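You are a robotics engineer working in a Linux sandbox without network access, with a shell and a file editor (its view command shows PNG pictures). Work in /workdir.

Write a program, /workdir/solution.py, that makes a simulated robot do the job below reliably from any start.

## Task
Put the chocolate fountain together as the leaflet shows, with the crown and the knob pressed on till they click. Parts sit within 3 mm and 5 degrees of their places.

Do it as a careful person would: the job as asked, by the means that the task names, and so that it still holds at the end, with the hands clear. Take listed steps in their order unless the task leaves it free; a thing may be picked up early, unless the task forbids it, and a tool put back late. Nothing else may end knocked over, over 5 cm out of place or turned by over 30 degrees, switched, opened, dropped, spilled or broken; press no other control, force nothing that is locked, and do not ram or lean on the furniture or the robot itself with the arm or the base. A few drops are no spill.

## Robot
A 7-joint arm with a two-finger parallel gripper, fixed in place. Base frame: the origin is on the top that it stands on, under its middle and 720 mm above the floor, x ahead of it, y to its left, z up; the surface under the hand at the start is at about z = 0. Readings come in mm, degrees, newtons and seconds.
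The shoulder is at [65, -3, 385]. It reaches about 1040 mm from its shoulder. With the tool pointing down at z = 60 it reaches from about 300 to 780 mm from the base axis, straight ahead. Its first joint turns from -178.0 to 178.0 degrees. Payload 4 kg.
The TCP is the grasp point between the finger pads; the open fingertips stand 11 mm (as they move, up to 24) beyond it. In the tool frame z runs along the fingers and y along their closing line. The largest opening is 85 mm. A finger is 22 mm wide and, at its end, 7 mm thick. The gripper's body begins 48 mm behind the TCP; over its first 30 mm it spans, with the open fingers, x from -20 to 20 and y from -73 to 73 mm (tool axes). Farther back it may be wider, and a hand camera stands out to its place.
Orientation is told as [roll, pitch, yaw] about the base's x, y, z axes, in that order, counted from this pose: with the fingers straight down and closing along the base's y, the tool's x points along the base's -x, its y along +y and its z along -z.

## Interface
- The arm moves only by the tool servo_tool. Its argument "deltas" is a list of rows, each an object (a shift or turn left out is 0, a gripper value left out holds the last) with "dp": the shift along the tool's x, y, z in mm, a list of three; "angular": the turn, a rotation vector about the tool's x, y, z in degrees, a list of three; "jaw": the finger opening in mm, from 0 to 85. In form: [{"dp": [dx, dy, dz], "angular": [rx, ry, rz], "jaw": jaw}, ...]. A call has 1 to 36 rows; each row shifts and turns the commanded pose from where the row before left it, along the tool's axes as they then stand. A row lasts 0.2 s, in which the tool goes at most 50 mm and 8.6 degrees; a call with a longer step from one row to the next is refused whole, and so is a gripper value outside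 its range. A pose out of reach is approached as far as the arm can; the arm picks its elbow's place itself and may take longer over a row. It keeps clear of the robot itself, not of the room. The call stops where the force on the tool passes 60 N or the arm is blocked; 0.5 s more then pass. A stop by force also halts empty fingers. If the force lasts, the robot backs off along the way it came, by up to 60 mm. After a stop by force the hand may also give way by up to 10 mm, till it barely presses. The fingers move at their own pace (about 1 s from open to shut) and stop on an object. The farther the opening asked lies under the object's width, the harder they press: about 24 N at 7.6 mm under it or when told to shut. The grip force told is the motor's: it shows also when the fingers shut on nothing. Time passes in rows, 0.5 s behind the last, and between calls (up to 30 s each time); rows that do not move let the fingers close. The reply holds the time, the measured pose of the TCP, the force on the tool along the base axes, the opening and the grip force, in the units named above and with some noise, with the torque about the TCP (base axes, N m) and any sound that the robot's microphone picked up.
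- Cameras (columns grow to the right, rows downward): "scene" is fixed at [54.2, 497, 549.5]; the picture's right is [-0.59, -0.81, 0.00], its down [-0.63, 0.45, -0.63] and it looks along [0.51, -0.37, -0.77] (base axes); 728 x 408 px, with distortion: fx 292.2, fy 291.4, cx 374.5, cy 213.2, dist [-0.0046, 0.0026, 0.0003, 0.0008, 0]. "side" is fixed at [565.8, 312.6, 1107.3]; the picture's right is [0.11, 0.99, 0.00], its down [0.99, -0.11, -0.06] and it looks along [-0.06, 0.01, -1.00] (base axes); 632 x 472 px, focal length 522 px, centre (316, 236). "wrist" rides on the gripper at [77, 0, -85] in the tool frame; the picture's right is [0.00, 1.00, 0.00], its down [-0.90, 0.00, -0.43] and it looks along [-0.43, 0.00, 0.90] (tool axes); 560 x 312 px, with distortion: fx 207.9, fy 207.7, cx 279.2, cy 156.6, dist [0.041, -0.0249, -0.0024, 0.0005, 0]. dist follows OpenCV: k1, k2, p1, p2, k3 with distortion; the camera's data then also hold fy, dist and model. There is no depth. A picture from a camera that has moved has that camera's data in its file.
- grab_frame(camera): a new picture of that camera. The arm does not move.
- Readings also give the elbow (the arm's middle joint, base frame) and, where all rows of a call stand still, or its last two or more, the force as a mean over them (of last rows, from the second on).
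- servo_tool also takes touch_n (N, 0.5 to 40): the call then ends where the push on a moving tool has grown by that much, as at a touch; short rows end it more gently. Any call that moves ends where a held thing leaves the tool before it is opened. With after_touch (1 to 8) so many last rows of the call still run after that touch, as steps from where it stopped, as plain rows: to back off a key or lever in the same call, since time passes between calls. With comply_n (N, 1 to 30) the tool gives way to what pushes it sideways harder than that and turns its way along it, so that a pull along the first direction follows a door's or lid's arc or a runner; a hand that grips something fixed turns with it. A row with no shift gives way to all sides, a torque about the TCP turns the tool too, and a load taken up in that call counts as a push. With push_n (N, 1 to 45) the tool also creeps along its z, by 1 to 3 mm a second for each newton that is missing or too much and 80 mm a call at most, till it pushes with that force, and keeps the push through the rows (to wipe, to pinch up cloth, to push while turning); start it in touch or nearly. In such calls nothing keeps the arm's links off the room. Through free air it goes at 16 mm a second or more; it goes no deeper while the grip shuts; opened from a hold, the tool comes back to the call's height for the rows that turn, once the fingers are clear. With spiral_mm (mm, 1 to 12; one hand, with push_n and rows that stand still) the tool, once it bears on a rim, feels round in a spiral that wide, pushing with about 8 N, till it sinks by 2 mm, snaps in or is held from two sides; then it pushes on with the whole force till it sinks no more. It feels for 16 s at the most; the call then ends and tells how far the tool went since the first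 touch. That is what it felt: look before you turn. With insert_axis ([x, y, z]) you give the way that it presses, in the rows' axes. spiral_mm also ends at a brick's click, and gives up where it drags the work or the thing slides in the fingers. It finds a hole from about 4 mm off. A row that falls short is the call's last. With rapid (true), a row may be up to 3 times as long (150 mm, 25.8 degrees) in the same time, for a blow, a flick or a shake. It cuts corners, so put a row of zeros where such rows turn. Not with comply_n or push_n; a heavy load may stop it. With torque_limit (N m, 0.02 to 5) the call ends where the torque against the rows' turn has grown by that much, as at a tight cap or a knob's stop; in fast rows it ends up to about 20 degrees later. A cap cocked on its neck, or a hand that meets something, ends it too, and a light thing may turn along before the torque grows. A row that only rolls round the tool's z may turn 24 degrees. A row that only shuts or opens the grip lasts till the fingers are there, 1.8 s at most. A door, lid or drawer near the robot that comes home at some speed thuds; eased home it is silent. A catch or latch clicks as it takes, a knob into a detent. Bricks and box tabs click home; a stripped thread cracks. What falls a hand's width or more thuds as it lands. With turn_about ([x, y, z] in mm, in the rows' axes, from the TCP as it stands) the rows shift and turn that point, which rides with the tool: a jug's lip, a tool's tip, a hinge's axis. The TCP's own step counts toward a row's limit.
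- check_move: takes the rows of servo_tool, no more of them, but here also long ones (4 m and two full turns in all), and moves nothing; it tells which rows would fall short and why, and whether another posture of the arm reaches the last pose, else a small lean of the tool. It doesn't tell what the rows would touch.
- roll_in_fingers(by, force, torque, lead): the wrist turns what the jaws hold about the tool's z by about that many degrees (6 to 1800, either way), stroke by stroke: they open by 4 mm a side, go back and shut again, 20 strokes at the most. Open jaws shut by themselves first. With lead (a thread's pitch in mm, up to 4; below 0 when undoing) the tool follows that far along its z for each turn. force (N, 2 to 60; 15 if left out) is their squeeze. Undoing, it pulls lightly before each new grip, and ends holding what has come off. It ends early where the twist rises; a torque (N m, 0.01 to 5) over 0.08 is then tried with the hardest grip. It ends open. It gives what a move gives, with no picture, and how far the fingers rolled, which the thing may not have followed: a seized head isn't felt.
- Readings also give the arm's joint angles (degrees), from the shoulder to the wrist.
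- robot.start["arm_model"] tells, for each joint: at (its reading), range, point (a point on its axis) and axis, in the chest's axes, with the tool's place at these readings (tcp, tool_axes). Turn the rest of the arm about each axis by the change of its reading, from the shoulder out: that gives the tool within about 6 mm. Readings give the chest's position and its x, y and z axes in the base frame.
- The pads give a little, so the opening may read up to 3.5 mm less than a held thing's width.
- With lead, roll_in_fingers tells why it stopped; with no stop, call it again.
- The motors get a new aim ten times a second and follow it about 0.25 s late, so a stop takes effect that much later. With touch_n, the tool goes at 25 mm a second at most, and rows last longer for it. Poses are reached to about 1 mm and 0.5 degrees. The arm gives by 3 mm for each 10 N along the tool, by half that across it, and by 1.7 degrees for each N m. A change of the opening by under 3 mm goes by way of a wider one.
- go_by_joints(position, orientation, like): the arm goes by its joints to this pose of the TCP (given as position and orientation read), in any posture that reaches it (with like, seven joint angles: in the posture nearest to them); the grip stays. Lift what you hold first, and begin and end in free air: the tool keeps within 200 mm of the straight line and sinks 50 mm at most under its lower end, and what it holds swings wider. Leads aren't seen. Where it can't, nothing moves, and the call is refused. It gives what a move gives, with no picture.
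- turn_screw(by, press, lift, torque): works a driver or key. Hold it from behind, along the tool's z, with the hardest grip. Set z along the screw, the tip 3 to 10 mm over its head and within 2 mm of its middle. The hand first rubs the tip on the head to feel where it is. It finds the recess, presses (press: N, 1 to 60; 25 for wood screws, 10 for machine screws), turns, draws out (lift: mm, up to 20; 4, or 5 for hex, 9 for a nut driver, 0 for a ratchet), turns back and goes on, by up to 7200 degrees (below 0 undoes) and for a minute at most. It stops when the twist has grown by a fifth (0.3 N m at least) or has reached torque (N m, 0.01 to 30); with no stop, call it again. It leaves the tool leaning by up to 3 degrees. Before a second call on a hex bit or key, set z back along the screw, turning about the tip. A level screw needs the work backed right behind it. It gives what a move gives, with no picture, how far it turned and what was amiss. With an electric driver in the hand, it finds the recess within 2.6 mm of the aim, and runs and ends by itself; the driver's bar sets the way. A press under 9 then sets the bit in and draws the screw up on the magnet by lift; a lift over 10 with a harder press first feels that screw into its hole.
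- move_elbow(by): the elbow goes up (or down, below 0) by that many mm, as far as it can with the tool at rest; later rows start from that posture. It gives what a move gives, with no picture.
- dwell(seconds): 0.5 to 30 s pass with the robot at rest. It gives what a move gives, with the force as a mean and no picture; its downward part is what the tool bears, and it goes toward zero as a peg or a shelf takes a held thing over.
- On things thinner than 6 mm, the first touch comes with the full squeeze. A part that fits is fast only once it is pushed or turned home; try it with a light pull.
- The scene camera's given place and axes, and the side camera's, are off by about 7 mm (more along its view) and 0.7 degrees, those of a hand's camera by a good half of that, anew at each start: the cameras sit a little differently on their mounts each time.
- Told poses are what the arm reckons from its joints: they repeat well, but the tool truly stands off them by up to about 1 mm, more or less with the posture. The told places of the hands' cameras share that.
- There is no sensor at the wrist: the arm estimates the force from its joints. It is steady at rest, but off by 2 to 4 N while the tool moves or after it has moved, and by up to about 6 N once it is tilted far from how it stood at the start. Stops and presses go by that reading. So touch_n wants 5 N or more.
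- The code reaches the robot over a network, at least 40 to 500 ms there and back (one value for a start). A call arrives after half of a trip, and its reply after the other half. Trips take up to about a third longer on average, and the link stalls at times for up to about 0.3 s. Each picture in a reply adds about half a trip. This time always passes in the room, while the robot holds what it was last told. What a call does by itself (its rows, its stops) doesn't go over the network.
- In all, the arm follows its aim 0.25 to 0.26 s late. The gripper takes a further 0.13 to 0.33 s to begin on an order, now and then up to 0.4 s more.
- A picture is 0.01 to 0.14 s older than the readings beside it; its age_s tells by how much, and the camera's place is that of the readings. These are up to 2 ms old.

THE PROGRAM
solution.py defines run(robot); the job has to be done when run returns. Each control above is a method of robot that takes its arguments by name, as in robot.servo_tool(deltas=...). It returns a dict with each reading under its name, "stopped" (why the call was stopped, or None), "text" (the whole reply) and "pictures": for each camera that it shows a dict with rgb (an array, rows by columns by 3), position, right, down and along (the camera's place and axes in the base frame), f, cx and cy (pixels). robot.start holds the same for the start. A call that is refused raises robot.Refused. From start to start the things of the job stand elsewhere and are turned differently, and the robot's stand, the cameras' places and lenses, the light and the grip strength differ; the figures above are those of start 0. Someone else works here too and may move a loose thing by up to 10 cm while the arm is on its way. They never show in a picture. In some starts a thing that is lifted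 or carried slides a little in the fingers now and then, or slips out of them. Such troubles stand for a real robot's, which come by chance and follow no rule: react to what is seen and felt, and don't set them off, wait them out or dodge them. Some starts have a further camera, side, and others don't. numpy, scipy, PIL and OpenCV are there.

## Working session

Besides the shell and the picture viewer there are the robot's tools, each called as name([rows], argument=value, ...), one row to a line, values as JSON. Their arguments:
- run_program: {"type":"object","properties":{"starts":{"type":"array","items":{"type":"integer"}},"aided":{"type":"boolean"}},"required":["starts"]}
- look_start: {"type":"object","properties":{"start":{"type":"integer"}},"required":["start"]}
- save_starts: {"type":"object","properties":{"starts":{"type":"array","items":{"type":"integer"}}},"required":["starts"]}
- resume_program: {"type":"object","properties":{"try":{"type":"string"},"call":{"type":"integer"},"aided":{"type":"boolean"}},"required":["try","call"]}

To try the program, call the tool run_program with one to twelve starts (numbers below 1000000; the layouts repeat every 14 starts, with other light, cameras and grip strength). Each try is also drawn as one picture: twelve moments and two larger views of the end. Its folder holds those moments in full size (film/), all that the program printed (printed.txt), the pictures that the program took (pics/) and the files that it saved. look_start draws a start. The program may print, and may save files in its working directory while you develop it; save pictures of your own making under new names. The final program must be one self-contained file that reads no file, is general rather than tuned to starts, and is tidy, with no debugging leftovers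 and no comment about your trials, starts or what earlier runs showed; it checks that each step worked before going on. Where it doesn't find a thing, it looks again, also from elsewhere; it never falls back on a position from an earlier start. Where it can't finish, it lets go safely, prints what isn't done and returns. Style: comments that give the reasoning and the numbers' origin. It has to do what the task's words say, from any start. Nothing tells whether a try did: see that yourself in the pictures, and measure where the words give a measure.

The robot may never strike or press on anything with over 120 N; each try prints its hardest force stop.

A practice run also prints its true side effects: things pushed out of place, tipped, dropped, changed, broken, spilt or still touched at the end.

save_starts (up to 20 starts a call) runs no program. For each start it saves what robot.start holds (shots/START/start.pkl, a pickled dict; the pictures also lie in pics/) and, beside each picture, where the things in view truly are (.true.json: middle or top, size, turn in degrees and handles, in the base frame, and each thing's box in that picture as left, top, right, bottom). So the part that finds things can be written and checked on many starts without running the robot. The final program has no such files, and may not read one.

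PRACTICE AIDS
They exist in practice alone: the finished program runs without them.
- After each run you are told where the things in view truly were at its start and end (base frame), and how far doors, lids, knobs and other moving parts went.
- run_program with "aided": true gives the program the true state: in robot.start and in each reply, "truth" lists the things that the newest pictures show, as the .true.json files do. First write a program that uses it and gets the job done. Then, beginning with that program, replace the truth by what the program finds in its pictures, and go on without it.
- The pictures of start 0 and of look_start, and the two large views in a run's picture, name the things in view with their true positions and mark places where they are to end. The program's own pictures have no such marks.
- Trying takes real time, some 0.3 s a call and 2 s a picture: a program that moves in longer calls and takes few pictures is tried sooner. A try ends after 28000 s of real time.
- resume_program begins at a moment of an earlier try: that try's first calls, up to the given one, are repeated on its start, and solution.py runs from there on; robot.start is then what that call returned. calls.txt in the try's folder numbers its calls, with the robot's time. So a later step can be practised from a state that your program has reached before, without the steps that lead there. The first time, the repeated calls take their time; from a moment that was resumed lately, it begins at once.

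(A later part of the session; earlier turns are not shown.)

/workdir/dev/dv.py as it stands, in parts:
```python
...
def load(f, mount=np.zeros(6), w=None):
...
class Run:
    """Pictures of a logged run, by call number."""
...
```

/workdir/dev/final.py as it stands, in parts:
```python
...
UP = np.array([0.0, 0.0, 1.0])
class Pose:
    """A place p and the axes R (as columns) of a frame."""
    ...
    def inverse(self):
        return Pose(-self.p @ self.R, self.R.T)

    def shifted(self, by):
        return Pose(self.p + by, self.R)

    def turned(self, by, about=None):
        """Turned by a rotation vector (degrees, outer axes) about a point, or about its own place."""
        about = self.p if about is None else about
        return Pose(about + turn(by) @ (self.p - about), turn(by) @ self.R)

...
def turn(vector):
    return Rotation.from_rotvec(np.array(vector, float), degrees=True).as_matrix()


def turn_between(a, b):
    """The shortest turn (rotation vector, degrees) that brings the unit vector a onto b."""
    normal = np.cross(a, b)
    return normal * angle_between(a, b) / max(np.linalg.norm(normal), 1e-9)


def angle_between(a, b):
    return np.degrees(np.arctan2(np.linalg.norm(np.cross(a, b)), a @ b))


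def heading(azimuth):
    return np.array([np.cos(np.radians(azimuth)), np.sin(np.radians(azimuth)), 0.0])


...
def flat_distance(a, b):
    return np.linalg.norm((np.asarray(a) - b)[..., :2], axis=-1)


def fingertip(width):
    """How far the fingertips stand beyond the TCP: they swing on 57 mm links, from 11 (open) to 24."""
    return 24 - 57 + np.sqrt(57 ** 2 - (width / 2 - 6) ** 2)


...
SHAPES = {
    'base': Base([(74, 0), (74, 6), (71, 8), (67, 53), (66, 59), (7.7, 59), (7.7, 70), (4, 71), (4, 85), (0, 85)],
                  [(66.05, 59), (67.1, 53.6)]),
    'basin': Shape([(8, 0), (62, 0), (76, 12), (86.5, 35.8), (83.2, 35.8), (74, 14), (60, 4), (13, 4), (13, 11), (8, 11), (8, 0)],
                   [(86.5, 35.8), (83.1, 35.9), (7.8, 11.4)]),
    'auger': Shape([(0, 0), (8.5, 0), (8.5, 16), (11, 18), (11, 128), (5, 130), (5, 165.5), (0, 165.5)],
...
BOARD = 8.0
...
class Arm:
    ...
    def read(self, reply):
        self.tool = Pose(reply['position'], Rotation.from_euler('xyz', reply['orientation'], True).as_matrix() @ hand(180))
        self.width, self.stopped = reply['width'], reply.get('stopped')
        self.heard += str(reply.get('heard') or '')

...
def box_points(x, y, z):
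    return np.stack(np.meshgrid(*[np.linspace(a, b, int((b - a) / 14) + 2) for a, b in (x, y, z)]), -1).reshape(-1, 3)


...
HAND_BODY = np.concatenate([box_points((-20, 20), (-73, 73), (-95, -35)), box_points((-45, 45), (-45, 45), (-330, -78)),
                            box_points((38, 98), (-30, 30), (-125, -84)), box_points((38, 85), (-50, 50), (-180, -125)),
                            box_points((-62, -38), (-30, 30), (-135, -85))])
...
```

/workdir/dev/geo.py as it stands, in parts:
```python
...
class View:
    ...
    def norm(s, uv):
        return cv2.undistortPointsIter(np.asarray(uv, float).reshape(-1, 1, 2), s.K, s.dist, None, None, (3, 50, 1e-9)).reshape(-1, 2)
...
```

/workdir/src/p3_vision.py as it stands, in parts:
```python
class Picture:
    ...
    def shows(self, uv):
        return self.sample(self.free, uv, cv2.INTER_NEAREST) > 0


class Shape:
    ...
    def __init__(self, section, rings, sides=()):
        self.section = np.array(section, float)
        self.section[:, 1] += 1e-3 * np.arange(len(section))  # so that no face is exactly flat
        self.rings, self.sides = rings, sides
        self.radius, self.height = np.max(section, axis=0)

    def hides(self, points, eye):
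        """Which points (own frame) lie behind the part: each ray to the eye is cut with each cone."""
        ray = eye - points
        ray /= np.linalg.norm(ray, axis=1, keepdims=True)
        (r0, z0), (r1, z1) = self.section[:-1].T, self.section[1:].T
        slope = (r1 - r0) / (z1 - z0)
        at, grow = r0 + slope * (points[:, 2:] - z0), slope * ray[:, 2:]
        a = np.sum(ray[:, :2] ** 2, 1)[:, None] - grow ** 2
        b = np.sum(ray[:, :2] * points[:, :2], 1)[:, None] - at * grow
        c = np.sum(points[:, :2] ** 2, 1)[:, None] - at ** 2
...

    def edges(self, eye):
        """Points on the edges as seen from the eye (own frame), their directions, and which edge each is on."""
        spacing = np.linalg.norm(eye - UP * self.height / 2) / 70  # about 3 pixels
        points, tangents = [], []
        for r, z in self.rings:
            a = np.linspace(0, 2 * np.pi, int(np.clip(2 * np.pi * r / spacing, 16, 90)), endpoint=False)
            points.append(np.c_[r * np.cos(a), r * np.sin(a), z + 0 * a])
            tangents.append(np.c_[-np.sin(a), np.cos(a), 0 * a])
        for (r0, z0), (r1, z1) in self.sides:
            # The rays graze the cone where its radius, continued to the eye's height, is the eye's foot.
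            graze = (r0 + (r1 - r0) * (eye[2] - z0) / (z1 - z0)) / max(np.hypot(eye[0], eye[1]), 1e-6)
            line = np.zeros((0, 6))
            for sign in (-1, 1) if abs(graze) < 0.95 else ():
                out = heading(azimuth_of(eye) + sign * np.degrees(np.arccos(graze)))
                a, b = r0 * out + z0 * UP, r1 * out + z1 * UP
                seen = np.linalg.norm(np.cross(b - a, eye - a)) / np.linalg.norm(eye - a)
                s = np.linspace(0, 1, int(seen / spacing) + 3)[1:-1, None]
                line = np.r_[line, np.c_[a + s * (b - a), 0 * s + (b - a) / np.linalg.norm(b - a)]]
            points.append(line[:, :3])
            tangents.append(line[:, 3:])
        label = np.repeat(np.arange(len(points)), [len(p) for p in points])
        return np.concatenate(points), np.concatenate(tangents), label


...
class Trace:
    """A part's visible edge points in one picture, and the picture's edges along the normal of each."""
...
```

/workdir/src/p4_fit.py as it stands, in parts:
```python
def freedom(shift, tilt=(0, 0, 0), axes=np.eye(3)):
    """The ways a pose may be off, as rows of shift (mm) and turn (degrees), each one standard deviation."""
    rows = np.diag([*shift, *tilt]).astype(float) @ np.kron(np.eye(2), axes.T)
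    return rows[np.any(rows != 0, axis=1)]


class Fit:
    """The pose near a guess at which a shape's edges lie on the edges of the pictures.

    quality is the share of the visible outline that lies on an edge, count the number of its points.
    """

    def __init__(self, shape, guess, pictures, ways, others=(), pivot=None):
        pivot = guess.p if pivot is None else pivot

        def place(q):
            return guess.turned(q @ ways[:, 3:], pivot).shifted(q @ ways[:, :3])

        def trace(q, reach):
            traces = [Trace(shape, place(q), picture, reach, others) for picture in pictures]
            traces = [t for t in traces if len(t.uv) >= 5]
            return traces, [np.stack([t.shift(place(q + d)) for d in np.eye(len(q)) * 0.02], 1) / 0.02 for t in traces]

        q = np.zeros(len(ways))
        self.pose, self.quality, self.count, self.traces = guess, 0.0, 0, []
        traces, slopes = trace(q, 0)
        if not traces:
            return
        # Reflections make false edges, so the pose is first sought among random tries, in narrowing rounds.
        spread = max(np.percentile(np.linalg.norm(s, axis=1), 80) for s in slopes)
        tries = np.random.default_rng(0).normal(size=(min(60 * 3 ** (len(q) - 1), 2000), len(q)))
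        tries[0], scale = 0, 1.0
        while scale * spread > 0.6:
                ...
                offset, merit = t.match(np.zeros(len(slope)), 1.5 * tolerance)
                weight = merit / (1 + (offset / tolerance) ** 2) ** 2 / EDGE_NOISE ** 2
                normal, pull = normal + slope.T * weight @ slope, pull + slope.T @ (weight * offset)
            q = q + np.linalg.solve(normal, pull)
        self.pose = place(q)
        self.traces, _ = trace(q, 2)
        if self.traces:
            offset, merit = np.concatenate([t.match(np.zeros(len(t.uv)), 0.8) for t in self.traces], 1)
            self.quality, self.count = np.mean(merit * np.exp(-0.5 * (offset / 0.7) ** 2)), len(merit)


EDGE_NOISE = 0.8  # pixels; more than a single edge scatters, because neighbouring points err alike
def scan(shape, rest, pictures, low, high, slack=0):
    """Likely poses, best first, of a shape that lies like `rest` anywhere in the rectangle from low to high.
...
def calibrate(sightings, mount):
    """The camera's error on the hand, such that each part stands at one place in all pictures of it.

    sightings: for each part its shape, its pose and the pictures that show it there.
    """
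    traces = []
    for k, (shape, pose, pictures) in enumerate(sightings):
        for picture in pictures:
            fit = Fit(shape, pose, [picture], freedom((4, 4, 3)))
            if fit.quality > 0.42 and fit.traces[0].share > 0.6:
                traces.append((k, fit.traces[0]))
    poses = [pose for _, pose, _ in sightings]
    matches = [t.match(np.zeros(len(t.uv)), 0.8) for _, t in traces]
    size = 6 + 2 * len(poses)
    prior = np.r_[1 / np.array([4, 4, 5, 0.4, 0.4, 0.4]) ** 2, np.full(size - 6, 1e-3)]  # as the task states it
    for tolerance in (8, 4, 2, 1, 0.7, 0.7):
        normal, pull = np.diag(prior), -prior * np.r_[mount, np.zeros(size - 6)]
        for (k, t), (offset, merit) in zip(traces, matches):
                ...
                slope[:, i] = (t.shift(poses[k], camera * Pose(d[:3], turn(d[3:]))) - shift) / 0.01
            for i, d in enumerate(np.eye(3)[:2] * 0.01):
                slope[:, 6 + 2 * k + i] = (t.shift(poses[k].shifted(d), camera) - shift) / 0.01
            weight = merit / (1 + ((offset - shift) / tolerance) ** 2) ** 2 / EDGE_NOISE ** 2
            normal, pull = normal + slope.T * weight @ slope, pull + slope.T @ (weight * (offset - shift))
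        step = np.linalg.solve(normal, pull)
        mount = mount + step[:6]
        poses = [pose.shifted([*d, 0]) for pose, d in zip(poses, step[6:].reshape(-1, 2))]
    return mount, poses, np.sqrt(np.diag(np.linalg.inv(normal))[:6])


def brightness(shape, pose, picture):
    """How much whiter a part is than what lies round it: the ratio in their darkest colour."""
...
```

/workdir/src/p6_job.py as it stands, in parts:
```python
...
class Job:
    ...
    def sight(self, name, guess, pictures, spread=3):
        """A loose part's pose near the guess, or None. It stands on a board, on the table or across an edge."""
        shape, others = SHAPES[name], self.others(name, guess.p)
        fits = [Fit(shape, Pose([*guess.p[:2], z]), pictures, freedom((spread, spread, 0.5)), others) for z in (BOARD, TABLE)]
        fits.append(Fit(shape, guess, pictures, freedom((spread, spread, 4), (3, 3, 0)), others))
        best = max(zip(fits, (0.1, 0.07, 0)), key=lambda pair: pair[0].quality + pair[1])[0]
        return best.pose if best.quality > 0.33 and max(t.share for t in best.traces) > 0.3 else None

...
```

```bash
cd /workdir; cp src/p6_job.py dev/p6_old.py
python3 - <<'E'
import re
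p='/workdir/src/p3_vision.py'; s=open(p).read()
s=s.replace('''        self.radius, self.height = np.max(section, axis=0)

''','''        self.radius, self.height = np.max(section, axis=0)
        corners = [np.linspace(a, b, int(np.hypot(*(b - a)) / 14) + 2) for a, b in zip(self.section, self.section[1:])]
        self.skin = np.array([r * heading(a) + z * UP for r, z in np.concatenate(corners) for a in range(0, 360, 30)])

    def distance(self, points):
        """About how far the nearest of these points (own frame) is from the part, with its hollows filled."""
        r, z = self.section.T
        beyond = np.maximum(np.hypot(points[:, :1], points[:, 1:2]) - r, points[:, 2:] - z)
        return np.maximum(beyond, -points[:, 2:]).min()

''')
s=s.replace('''    def edges(self, eye):
        points, tangents, label = super().edges(eye)
''','''    def distance(self, points):
        x, y, z = points.T
        return min(super().distance(points), np.max([-x, x - self.FRONT, abs(y) - self.SIDE, z - self.TOP], 0).min())

    def edges(self, eye):
        points, tangents, label = super().edges(eye)
''')
open(p,'w').write(s)
p='/workdir/src/p4_fit.py'; s=open(p).read()
s=s.replace("    return mount, poses, np.sqrt(np.diag(np.linalg.inv(normal))[:6])","    return mount, poses")
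open(p,'w').write(s)
E
cat > src/p6_scene.py <<'E'


@dataclass
class Step:
    """How one part is taken and put in its place. Lengths in mm, measured on the parts."""
    width: float      # the opening that is read with the part in the fingers
    hold: float       # height of the fingertips above its underside: deep, so that a slide doesn't lose it
    lean: float       # of the hand, in degrees; 45 keeps the palm off the tower that a ring passes down
    guide: str        # the part that shows where this one goes
    seat: float       # height of its underside above the table when it is home
    enters: float     # how far above that it first meets a tight place
    stations: tuple   # heights above the seat at which to stop, look and correct
    clicks: bool = False
    wall: tuple = (0, 0)  # for a part too wide for the fingers: radius and slant of the wall that they pinch


# In the leaflet's order.
STEPS = {
    'basin': Step(3.0, 17.5, 0, 'base', 60, 25, (45,), wall=(76.7, 24)),
    'auger': Step(9.6, 134, 0, 'basin', 72, 13, (70, 24)),
    'tower': Step(33.9, 138, 0, 'basin', 64, 10, (190, 150, 25)),
    'largest tier': Step(55.0, 18, 45, 'tower', 100, 28, (140, 38)),
    'large tier': Step(50.4, 18, 45, 'tower', 128, 28, (112, 38)),
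    'small tier': Step(45.2, 18, 45, 'tower', 156, 28, (84, 38)),
    'smallest tier': Step(40.3, 18, 45, 'tower', 184, 30, (70, 40)),
    'crown': Step(53.2, 7, 45, 'tower', 221, 9, (70, 24), clicks=True),
    'knob': Step(25.9, 4, -12, 'base', 30, 10, (90, 22), clicks=True),
}
TABLE = -0.7
SPINDLE = 112.0  # from the fountain's axis to the knob's
CLEAR = 265.0    # nothing on the table is higher than the leaflet
AREA = np.array([240.0, -160.0]), np.array([620.0, 860.0])  # the table between the leaflet and its far edge
WHITE = ('auger', 'knob')
SEEN = 0.33      # the quality from which a fit counts: chance edges give up to 0.3, a part 0.45 and more


def rests(name):
    """The ways in which a part may lie after a fall, each as its pose at x = y = 0."""
    ways = [Pose(UP * z) for z in (3, 30, 65)]  # on the table or a board, on another part, in the basin
    for tilt in (17, 34):
        lift = SHAPES[name].radius * np.sin(np.radians(tilt))
        ways += [Pose(UP * (lift + 10), turn(tilt * heading(a))) for a in range(0, 360, 45)]
    return ways


class Scene:
    """What stands where, and how that is read from pictures."""

    def __init__(self):
        self.base = None     # the fountain's axis on the table; its x points to the console
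        self.built = []
        self.loose = {}      # where the parts that are still to be fitted were last seen
        self.held = None     # the name of the part in the fingers,
        self.in_hand = None  # and its pose in the tool frame

    def home(self, name):
        """The pose that a part has in the finished fountain."""
        if name == 'base':
            return self.base
        return self.base * Pose([SPINDLE if name == 'knob' else 0, 0, STEPS[name].seat])

    def is_home(self, name, pose):
        return np.linalg.norm(pose.p - self.home(name).p) < 3 and angle_between(pose.axis, UP) < 5

    def things(self):
        fountain = ['base', *self.built] if self.base else []
        return {**{name: self.home(name) for name in fountain}, **self.loose}

    def fit(self, name, guess, pictures, ways, pivot=None):
        """Fit a part's shape, leaving out what its neighbours and the held part hide."""
        things = {n: pose for n, pose in self.things().items() if flat_distance(pose.p, guess.p) < 220}
        if self.held:
            things[self.held] = pictures[-1].tool * self.in_hand
        others = [(SHAPES[n], pose) for n, pose in things.items() if n != name]
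        return Fit(SHAPES[name], guess, pictures, ways, others, pivot)

    def sight(self, name, guess, pictures, spread=3):
        """A loose part's pose near the guess, or None. Flat on a board or the table is likelier than askew."""
        fits = [self.fit(name, Pose([*guess.p[:2], z]), pictures, freedom((spread, spread, 0.5))) for z in (BOARD, TABLE)]
        fits.append(self.fit(name, guess, pictures, freedom((spread, spread, 4), (3, 3, 0), guess.R)))
        best = max(zip(fits, (0.1, 0.07, 0)), key=lambda pair: pair[0].quality + pair[1])[0]
        return best.pose if best.quality > SEEN and max(t.share for t in best.traces) > 0.3 else None

    def vacant(self, name, pose):
        return all(flat_distance(pose.p, other.p) > SHAPES[name].radius + SHAPES[n].radius - 10
                   for n, other in self.things().items() if n != name and (name != 'base' or n in self.loose))

    def search(self, name, pictures, area=AREA):
        """Seek a part that stands upright, where no other part is known to stand."""
        if name == 'base':
            return self.search_base(pictures, area)
        shape = SHAPES[name]
        found = [pose for _, pose in scan(shape, Pose(UP * BOARD), pictures, *area, slack=1) if self.vacant(name, pose)]
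        for pose in found[:5]:
            views = best_views(shape, pose, pictures)
            pose = views and self.sight(name, pose, views)
            if pose and (name not in WHITE or max(brightness(shape, pose, view) for view in views) > 1.3):
                self.loose[name] = pose
                return True
        return False

    def search_fallen(self, name, pictures, area=AREA):
        """Seek a part that may lie askew, on other parts or on the fountain. It must show in several pictures."""
        shape = SHAPES[name]
        middle = UP * shape.height / 2
        leads = [(score, pose, picture) for picture in pictures for rest in rests(name)
                 for score, pose in scan(shape, rest, [picture], *area, slack=1)[:3]]
        guesses, tried = [], []
        for _, pose, picture in sorted(leads, key=lambda lead: -lead[0]):
            if len(tried) < 16 and sum(flat_distance(pose.p, p) < 20 for p in tried) < 3:
                tried.append(pose.p)
                # One picture leaves the distance open: the part may be farther along the line of sight.
                ray = pose(middle) - picture.camera.p
                ways = np.r_[freedom((1.5, 1.5, 12), axes=turn(turn_between(UP, ray / np.linalg.norm(ray)))),
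                             freedom((0, 0, 0), (7, 7, 0), pose.R)]
                guesses.append(self.fit(name, pose, [picture], ways, pose(middle)).pose)
        guesses += [self.home(name).shifted(UP * z) for z in range(0, STEPS[name].stations[0], 10)]
        best, pose = SEEN, None
        for guess in guesses:
            fit = self.fit(name, guess, best_views(shape, guess, pictures, 3), freedom((2, 2, 3), (4, 4, 0), guess.R))
            # Another part's rings may pass for this one's, so a pose within that part needs a better fit.
            within = any(SHAPES[n].distance(other.inverse()([fit.pose(middle)])) < 0 for n, other in self.loose.items() if n != name)
            if len(fit.traces) > 1 and fit.share > 0.3 and fit.quality - 0.15 * within > best:
                best, pose = fit.quality - 0.15 * within, fit.pose
        if pose:
            self.loose[name] = pose
        return pose is not None

    def search_base(self, pictures, area):
        """Seek the fountain by its widest part that shows from above, then its console all round."""
        name = 'basin' if self.built else 'base'
        shape, before = SHAPES[name], self.base
        rest = Pose(UP * (STEPS[name].seat + TABLE if self.built else TABLE))
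        found = [pose for _, pose in scan(shape, rest, pictures, *area, slack=1) if self.vacant('base', pose)]
        for pose in found[:3]:
            views = best_views(shape, pose, pictures)
            self.base = Pose([*pose.p[:2], TABLE])
            if self.sight_fountain(name, views):
                tries = [self.base.turned(UP * a) for a in range(0, 360, 4)]
                self.base = max(tries, key=lambda base: console_edges(base, views))
                self.sight_fountain('base', views)
                return True
        self.base = before
        return False

    def sight_fountain(self, guide, pictures, spread=3):
        """Measure where the fountain stands by one of its parts; False if that isn't seen near its place."""
        guess = self.home(guide)
        fit = self.fit(guide, guess, pictures, freedom((spread, spread, 0.4), (0, 0, 2.5 * (guide == 'base'))))
        if fit.quality < SEEN or fit.count < 5:
            return False
        self.base = Pose([*fit.pose.p[:2], TABLE], fit.pose.R)
        return True

    def sight_held(self, picture):
        """Measure where the part sits in the fingers now. The pads fix it along their closing line only."""
        tool = picture.tool
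        pivot = tool(UP * (fingertip(picture.width) - 6))
        ways = freedom((1, 0.3, 1), (0.25, 1, 1.5 * (self.held == 'basin')), tool.R)
        steady, slid = (self.fit(self.held, tool * self.in_hand, [picture], k * ways, pivot) for k in (1, 4))
        fit = slid if slid.quality > steady.quality + 0.05 else steady
        if fit.quality > SEEN:
            self.in_hand = tool.inverse() * fit.pose

    def crowding(self, tool, opening, but=None, load=np.zeros((0, 3))):
        """How far the hand and its load come within 15 mm of parts, leaflet and table: the sum of the squares."""
        y, z = opening / 2, fingertip(opening)
        fingers = [box_points((-13, 13), side, (-40, z)) for side in ((y, y + 14), (-y - 14, -y))]
        points = tool(np.concatenate([HAND_BODY, *fingers, load]))
        # The leaflet's foot is at most 255 mm ahead of the robot, on its left; it leans back by 1 in 2.
        # That is its worst place, so a third of the distance from it will do.
        x, y, z = points.T
        gaps = [np.max([0.9 * (x - 255 + z / 2), 150 - y, z - CLEAR], 0).min() / 3, tool(HAND_BODY)[:, 2].min() - BOARD]
        gaps += [SHAPES[n].distance(pose.inverse()(points)) for n, pose in self.things().items() if n != but]
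        return sum(max(15 - gap, 0) ** 2 for gap in gaps)
E
cat >> src/p4_fit.py <<'E'


def best_views(shape, pose, pictures, count=2):
    """The pictures that show a part at that pose largest and most completely."""
    worth = [Trace(shape, pose, p, 0).share ** 2 / np.linalg.norm(pose.p - p.camera.p) for p in pictures]
    return [pictures[k] for k in np.argsort(worth)[::-1][:count] if worth[k] > 0.6 * max(worth) > 0]


def console_edges(base, pictures):
    """How much edge the pictures show along the outline of the console, for this pose of the base."""
    traces = [Trace(SHAPES['base'], base, picture, 4) for picture in pictures]
    return sum(np.sum((t.merit * t.peak)[t.label < 0].max(1, initial=0)) for t in traces)
E
python3 - <<'E'
p='/workdir/src/p4_fit.py'; s=open(p).read()
s=s.replace("self.pose, self.quality, self.count, self.traces = guess, 0.0, 0, []","self.pose, self.quality, self.count, self.share, self.traces = guess, 0.0, 0, 0.0, []")
s=s.replace("""** 2)), len(merit)
""","""** 2)), len(merit)
            self.share = max(t.share for t in self.traces)
""")
s=s.replace("quality is the share of the visible outline that lies on an edge, count the number of its points.","quality is the share of the visible outline that lies on an edge, count the number of its points,\n    share how much of the outline the best picture shows.")
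s=s.replace("fit.traces[0].share > 0.6","fit.share > 0.6")
open(p,'w').write(s)
p='/workdir/src/p6_scene.py'; s=open(p).read()
s=s.replace("max(t.share for t in best.traces) > 0.3","best.share > 0.3")
open(p,'w').write(s)
E
rm src/p6_job.py; sed -i 's/p\[1-4\]/p[1-6]/' dev/dv.py
cat > dev/fallen.py <<'E'
exec(open('/workdir/dev/dv.py').read()); import time
def scene_of(m):
    s=Scene(); s.base=Pose(*m['base']); s.built=list(m['built']); s.loose={n:Pose(*p) for n,p in m['loose'].items()}; return s
for f in sorted(glob.glob('/workdir/runs/013_*/drops.pkl')):
    R=Run(os.path.dirname(f))
    for d in pickle.load(open(f,'rb')):
        t=d['truth']
        if not t or t['centre'][2]<0 or not any(k in d['name'] for k in sys.argv[1].split(',')): continue
        if len(sys.argv)>2 and not eval(sys.argv[2]): continue
        P=[R[n] for n in d['more'] or d['views']]; s=scene_of(P[0].m); near=np.array(t['centre'][:2]) if d['more'] else d['near'][:2]
        t0=time.time(); fits=[]
        of=Scene.fit
        def ff(self,*a,**k):
            r=of(self,*a,**k); fits.append(r); return r
        Scene.fit=ff
        ok=s.search_fallen(d['name'],P,(near-140,near+140)); Scene.fit=of
        p=s.loose.get(d['name']) if ok else None
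        multi=[x for x in fits if len(x.traces)>1]; mid=UP*SHAPES[d['name']].height/2
        right=[x.quality for x in multi if np.linalg.norm(x.pose(mid)-t['centre'])<6]; wrong=[x.quality for x in multi if np.linalg.norm(x.pose(mid)-t['centre'])>=6]
        print(f.split('/')[-2][4:],d['name'],'true tilt',t['tilt'],'|',p and (np.round(p(mid)-t['centre'],1),round(angle_between(p.axis,UP))),f'right {max(right+[0]):.2f} wrong {max(wrong+[0]):.2f} {time.time()-t0:.0f}s',flush=True)
E
python3 dev/fallen.py tier
```

```text
start23 largest tier true tilt 0 | (array([-0.4,  1.1, -3.1]), 0) right 0.71 wrong 0.33 6s
start23 large tier true tilt 0 | (array([-0.2,  1. , -3.8]), 1) right 0.58 wrong 0.36 6s
start23 small tier true tilt 2 | (array([-0.1,  0.6, -0.5]), 2) right 0.61 wrong 0.27 5s
start23 smallest tier true tilt 0 | (array([ 0.3,  0.3, -3.9]), 4) right 0.58 wrong 0.57 5s
start25 largest tier true tilt 0 | (array([ 0. ,  0.5, -1.6]), 0) right 0.79 wrong 0.44 6s
start25 large tier true tilt 0 | (array([ 0.2,  1.2, -3.3]), 1) right 0.78 wrong 0.49 5s
start25 small tier true tilt 0 | (array([-15. , 114.2,  62. ]), 1) right 0.00 wrong 0.62 5s
start25 smallest tier true tilt 0 | (array([  1. ,   2.2, -29.1]), 4) right 0.00 wrong 0.66 5s
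start27 largest tier true tilt 0 | (array([-0.5, -1.3, -3.3]), 1) right 0.71 wrong 0.32 6s
start27 large tier true tilt 0 | (array([-0.5, -0.4, -3.1]), 0) right 0.56 wrong 0.32 7s
start27 small tier true tilt 15 | None right 0.47 wrong 0.46 6s
start27 smallest tier true tilt 0 | (array([  1.7,   2.7, -27.1]), 3) right 0.00 wrong 0.44 5s
start28 largest tier true tilt 0 | (array([ 0.1,  0.7, -3. ]), 1) right 0.73 wrong 0.30 6s
start28 large tier true tilt 0 | (array([-0.7,  0.6, -3.9]), 1) right 0.73 wrong 0.46 5s
start28 small tier true tilt 0 | (array([-0.6,  0.9, -5.9]), 3) right 0.47 wrong 0.43 6s
start28 smallest tier true tilt 0 | (array([-0.9,  0.7, -7.1]), 3) right 0.00 wrong 0.60 5s
```

```bash
cd /workdir; python3 - <<'E'
p='/workdir/dev/fallen.py'; s=open(p).read()
s=s.replace("        t0=time.time()","""        if not os.environ.get('RAW'):
            n0=(d['more'] or d['views'])[0]; C=[]
            for n,m in R.by.items():
                tt=[x for x in m['truth'] if x['name']==t['name']]
                if n>n0 and tt and np.linalg.norm(np.array(tt[0]['centre'])-t['centre'])<1.5 and m['tool'][0][2]>240 and not m['held']:
                    Q=R[n]; b=flat_distance(Q.camera.p,P[0].camera.p)
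                    if 70<b<260: C.append((abs(b-140),Q))
            C=[c[1] for c in sorted(C,key=lambda c:c[0])]
            if not C: continue
            far=[c for c in C if flat_distance(c.camera.p,C[0].camera.p)>60]
            P=[P[0],C[0]]+far[:1]
        t0=time.time()""")
s=s.replace("f'right","len(P),f'right")
open(p,'w').write(s)
p='/workdir/src/p6_scene.py'; s=open(p).read()
s=s.replace("""            if len(fit.traces) > 1 and fit.share > 0.3 and fit.quality - 0.15 * within > best:""","""            sunk = fit.pose(shape.skin)[:, 2].min() < TABLE - 5
            if len(fit.traces) > 1 and fit.share > 0.3 and not sunk and fit.quality - 0.15 * within > best:""")
open(p,'w').write(s)
E
python3 dev/fallen.py tier,basin
```

```text
start20 basin true tilt 180 | None 3 right 0.00 wrong 0.32 6s
start23 largest tier true tilt 0 | None 3 right 0.00 wrong 0.24 6s
start23 large tier true tilt 0 | (array([-0.3,  0.9, -2.9]), 1) 3 right 0.61 wrong 0.40 6s
start23 small tier true tilt 2 | (array([-0.1,  0.8, -1.5]), 2) 3 right 0.60 wrong 0.28 6s
start23 smallest tier true tilt 0 | None 3 right 0.00 wrong 0.00 3s
start25 largest tier true tilt 0 | (array([-0.1,  0.4, -2. ]), 0) 3 right 0.77 wrong 0.46 6s
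start25 large tier true tilt 0 | (array([ 0.2,  1.2, -1.4]), 0) 3 right 0.75 wrong 0.34 6s
start25 small tier true tilt 0 | (array([-0.1,  0.4, -2.4]), 1) 3 right 0.53 wrong 0.47 6s
start25 smallest tier true tilt 0 | None 3 right 0.00 wrong 0.44 5s
start26 basin true tilt 180 | None 3 right 0.00 wrong 0.32 6s
start27 largest tier true tilt 0 | (array([-0.8, -0.7, -1.4]), 0) 3 right 0.66 wrong 0.24 5s
start27 large tier true tilt 0 | None 3 right 0.00 wrong 0.42 5s
start27 small tier true tilt 15 | (array([-1. , -0.1, -1.7]), 14) 3 right 0.50 wrong 0.34 6s
start28 largest tier true tilt 0 | (array([-0.3,  0.8, -1.8]), 0) 3 right 0.72 wrong 0.27 6s
start28 large tier true tilt 0 | (array([-0.5,  0.5, -2.6]), 0) 3 right 0.70 wrong 0.35 5s
start28 small tier true tilt 0 | (array([-0. ,  0.6, -1.9]), 0) 3 right 0.51 wrong 0.42 5s
start30 basin true tilt 0 | (array([-0.6,  0.7, -0.8]), 0) 3 right 0.66 wrong 0.38 5s
```

```bash
cd /workdir; cat >> dev/fallen.py <<'E'
        if os.environ.get('DBG') and (not p or np.linalg.norm(p(mid)-t['centre'])>6):
            tp=Pose(np.array(t['centre'])-mid); print('   shares',[(round(Trace(SHAPES[d['name']],tp,q,0).share,2),np.round(q.camera.p-tp.p)) for q in P])
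            print('   at truth',[round(s.fit(d['name'],tp,[q],freedom((2,2,2))).quality,2) for q in P], 'near', np.round(near-tp.p[:2]))
            print('   single',[(np.round(x.pose(mid)-t['centre']).tolist(),round(angle_between(x.pose.axis,UP)),round(x.quality,2),len(x.traces)) for x in fits if flat_distance(x.pose(mid),t['centre'])<20])
E
DBG=1 python3 dev/fallen.py tier "(f.split('/')[-2][-2:],d['name']) in [('23','largest tier'),('23','smallest tier'),('25','smallest tier'),('27','large tier')]"
```

```text
start23 largest tier true tilt 0 | None 3 right 0.00 wrong 0.24 5s
   shares [(np.float64(1.0), array([  6.,  38., 372.])), (np.float64(0.55), array([124., -19., 381.])), (np.float64(0.66), array([   2., -114.,  362.]))]
   at truth [np.float64(0.71), np.float64(0.76), np.float64(0.71)] near [-4.  6.]
   single [([-0.0, 1.0, -4.0], 1, np.float64(0.73), 1), ([-1.0, 1.0, -4.0], 2, np.float64(0.82), 1), ([-1.0, 2.0, -3.0], 3, np.float64(0.75), 1), ([9.0, -5.0, 26.0], 31, np.float64(0.39), 1), ([11.0, 6.0, 17.0], 30, np.float64(0.39), 1), ([-7.0, -9.0, 27.0], 30, np.float64(0.35), 1), ([-0.0, 1.0, -4.0], 1, np.float64(0.73), 1), ([-0.0, 1.0, -4.0], 1, np.float64(0.73), 1), ([-0.0, 1.0, -4.0], 1, np.float64(0.72), 1), ([5.0, -3.0, 28.0], 35, np.float64(0.24), 1), ([9.0, 4.0, 15.0], 38, np.float64(0.26), 1), ([-10.0, -12.0, 27.0], 29, np.float64(0.18), 1)]
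start23 smallest tier true tilt 0 | None 3 right 0.00 wrong 0.00 3s
   shares [(np.float64(1.0), array([-22., -48., 379.])), (np.float64(0.0), array([  -8., -301.,  363.])), (np.float64(0.0), array([ 115., -266.,  362.]))]
   at truth [np.float64(0.55), 0.0, 0.0] near [ 1. -1.]
   single [([-0.0, 2.0, -9.0], 4, np.float64(0.64), 1), ([2.0, 3.0, 3.0], 17, np.float64(0.46), 1), ([1.0, 0.0, 7.0], 11, np.float64(0.48), 1), ([-0.0, 2.0, -10.0], 4, np.float64(0.64), 1), ([2.0, 3.0, 2.0], 17, np.float64(0.47), 1), ([1.0, -0.0, 6.0], 8, np.float64(0.5), 1)]
start25 smallest tier true tilt 0 | None 3 right 0.00 wrong 0.44 4s
   shares [(np.float64(1.0), array([ -9., -13., 386.])), (np.float64(0.0), array([  27., -217.,  369.])), (np.float64(0.8), array([ 113., -238.,  371.]))]
   at truth [np.float64(0.39), 0.0, np.float64(0.56)] near [-1.  2.]
   single [([1.0, 2.0, -28.0], 3, np.float64(0.66), 1), ([-1.0, 3.0, -6.0], 1, np.float64(0.56), 1), ([8.0, -6.0, 12.0], 18, np.float64(0.42), 1), ([11.0, -10.0, 20.0], 1, np.float64(0.29), 1), ([-1.0, 7.0, 5.0], 33, np.float64(0.32), 1), ([5.0, -18.0, 17.0], 29, np.float64(0.28), 1), ([14.0, -12.0, 22.0], 37, np.float64(0.25), 1), ([1.0, 2.0, -27.0], 4, np.float64(0.44), 2), ([1.0, 1.0, -7.0], 6, np.float64(0.52), 1), ([9.0, -5.0, 12.0], 14, np.float64(0.28), 1), ([11.0, -10.0, 20.0], 3, np.float64(0.21), 1), ([-1.0, 7.0, 4.0], 33, np.float64(0.3), 1), ([4.0, -19.0, 16.0], 31, np.float64(0.18), 2), ([15.0, -9.0, 22.0], 37, np.float64(0.16), 1)]
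start27 large tier true tilt 0 | None 3 right 0.00 wrong 0.42 5s
   shares [(np.float64(1.0), array([ 31.,  -9., 373.])), (np.float64(0.26), array([ 73., 117., 389.])), (np.float64(0.55), array([  40., -142.,  374.]))]
   at truth [np.float64(0.55), np.float64(0.55), np.float64(0.37)] near [-31. -88.]
   single [([-0.0, -0.0, -3.0], 1, np.float64(0.56), 1), ([1.0, -3.0, -3.0], 4, np.float64(0.53), 1), ([19.0, -5.0, 39.0], 28, np.float64(0.34), 1), ([5.0, 2.0, 40.0], 15, np.float64(0.27), 1), ([-1.0, -0.0, -4.0], 1, np.float64(0.57), 1), ([-1.0, -0.0, -4.0], 1, np.float64(0.57), 1), ([18.0, -4.0, 41.0], 27, np.float64(0.16), 1), ([5.0, 2.0, 41.0], 16, np.float64(0.27), 1)]
```

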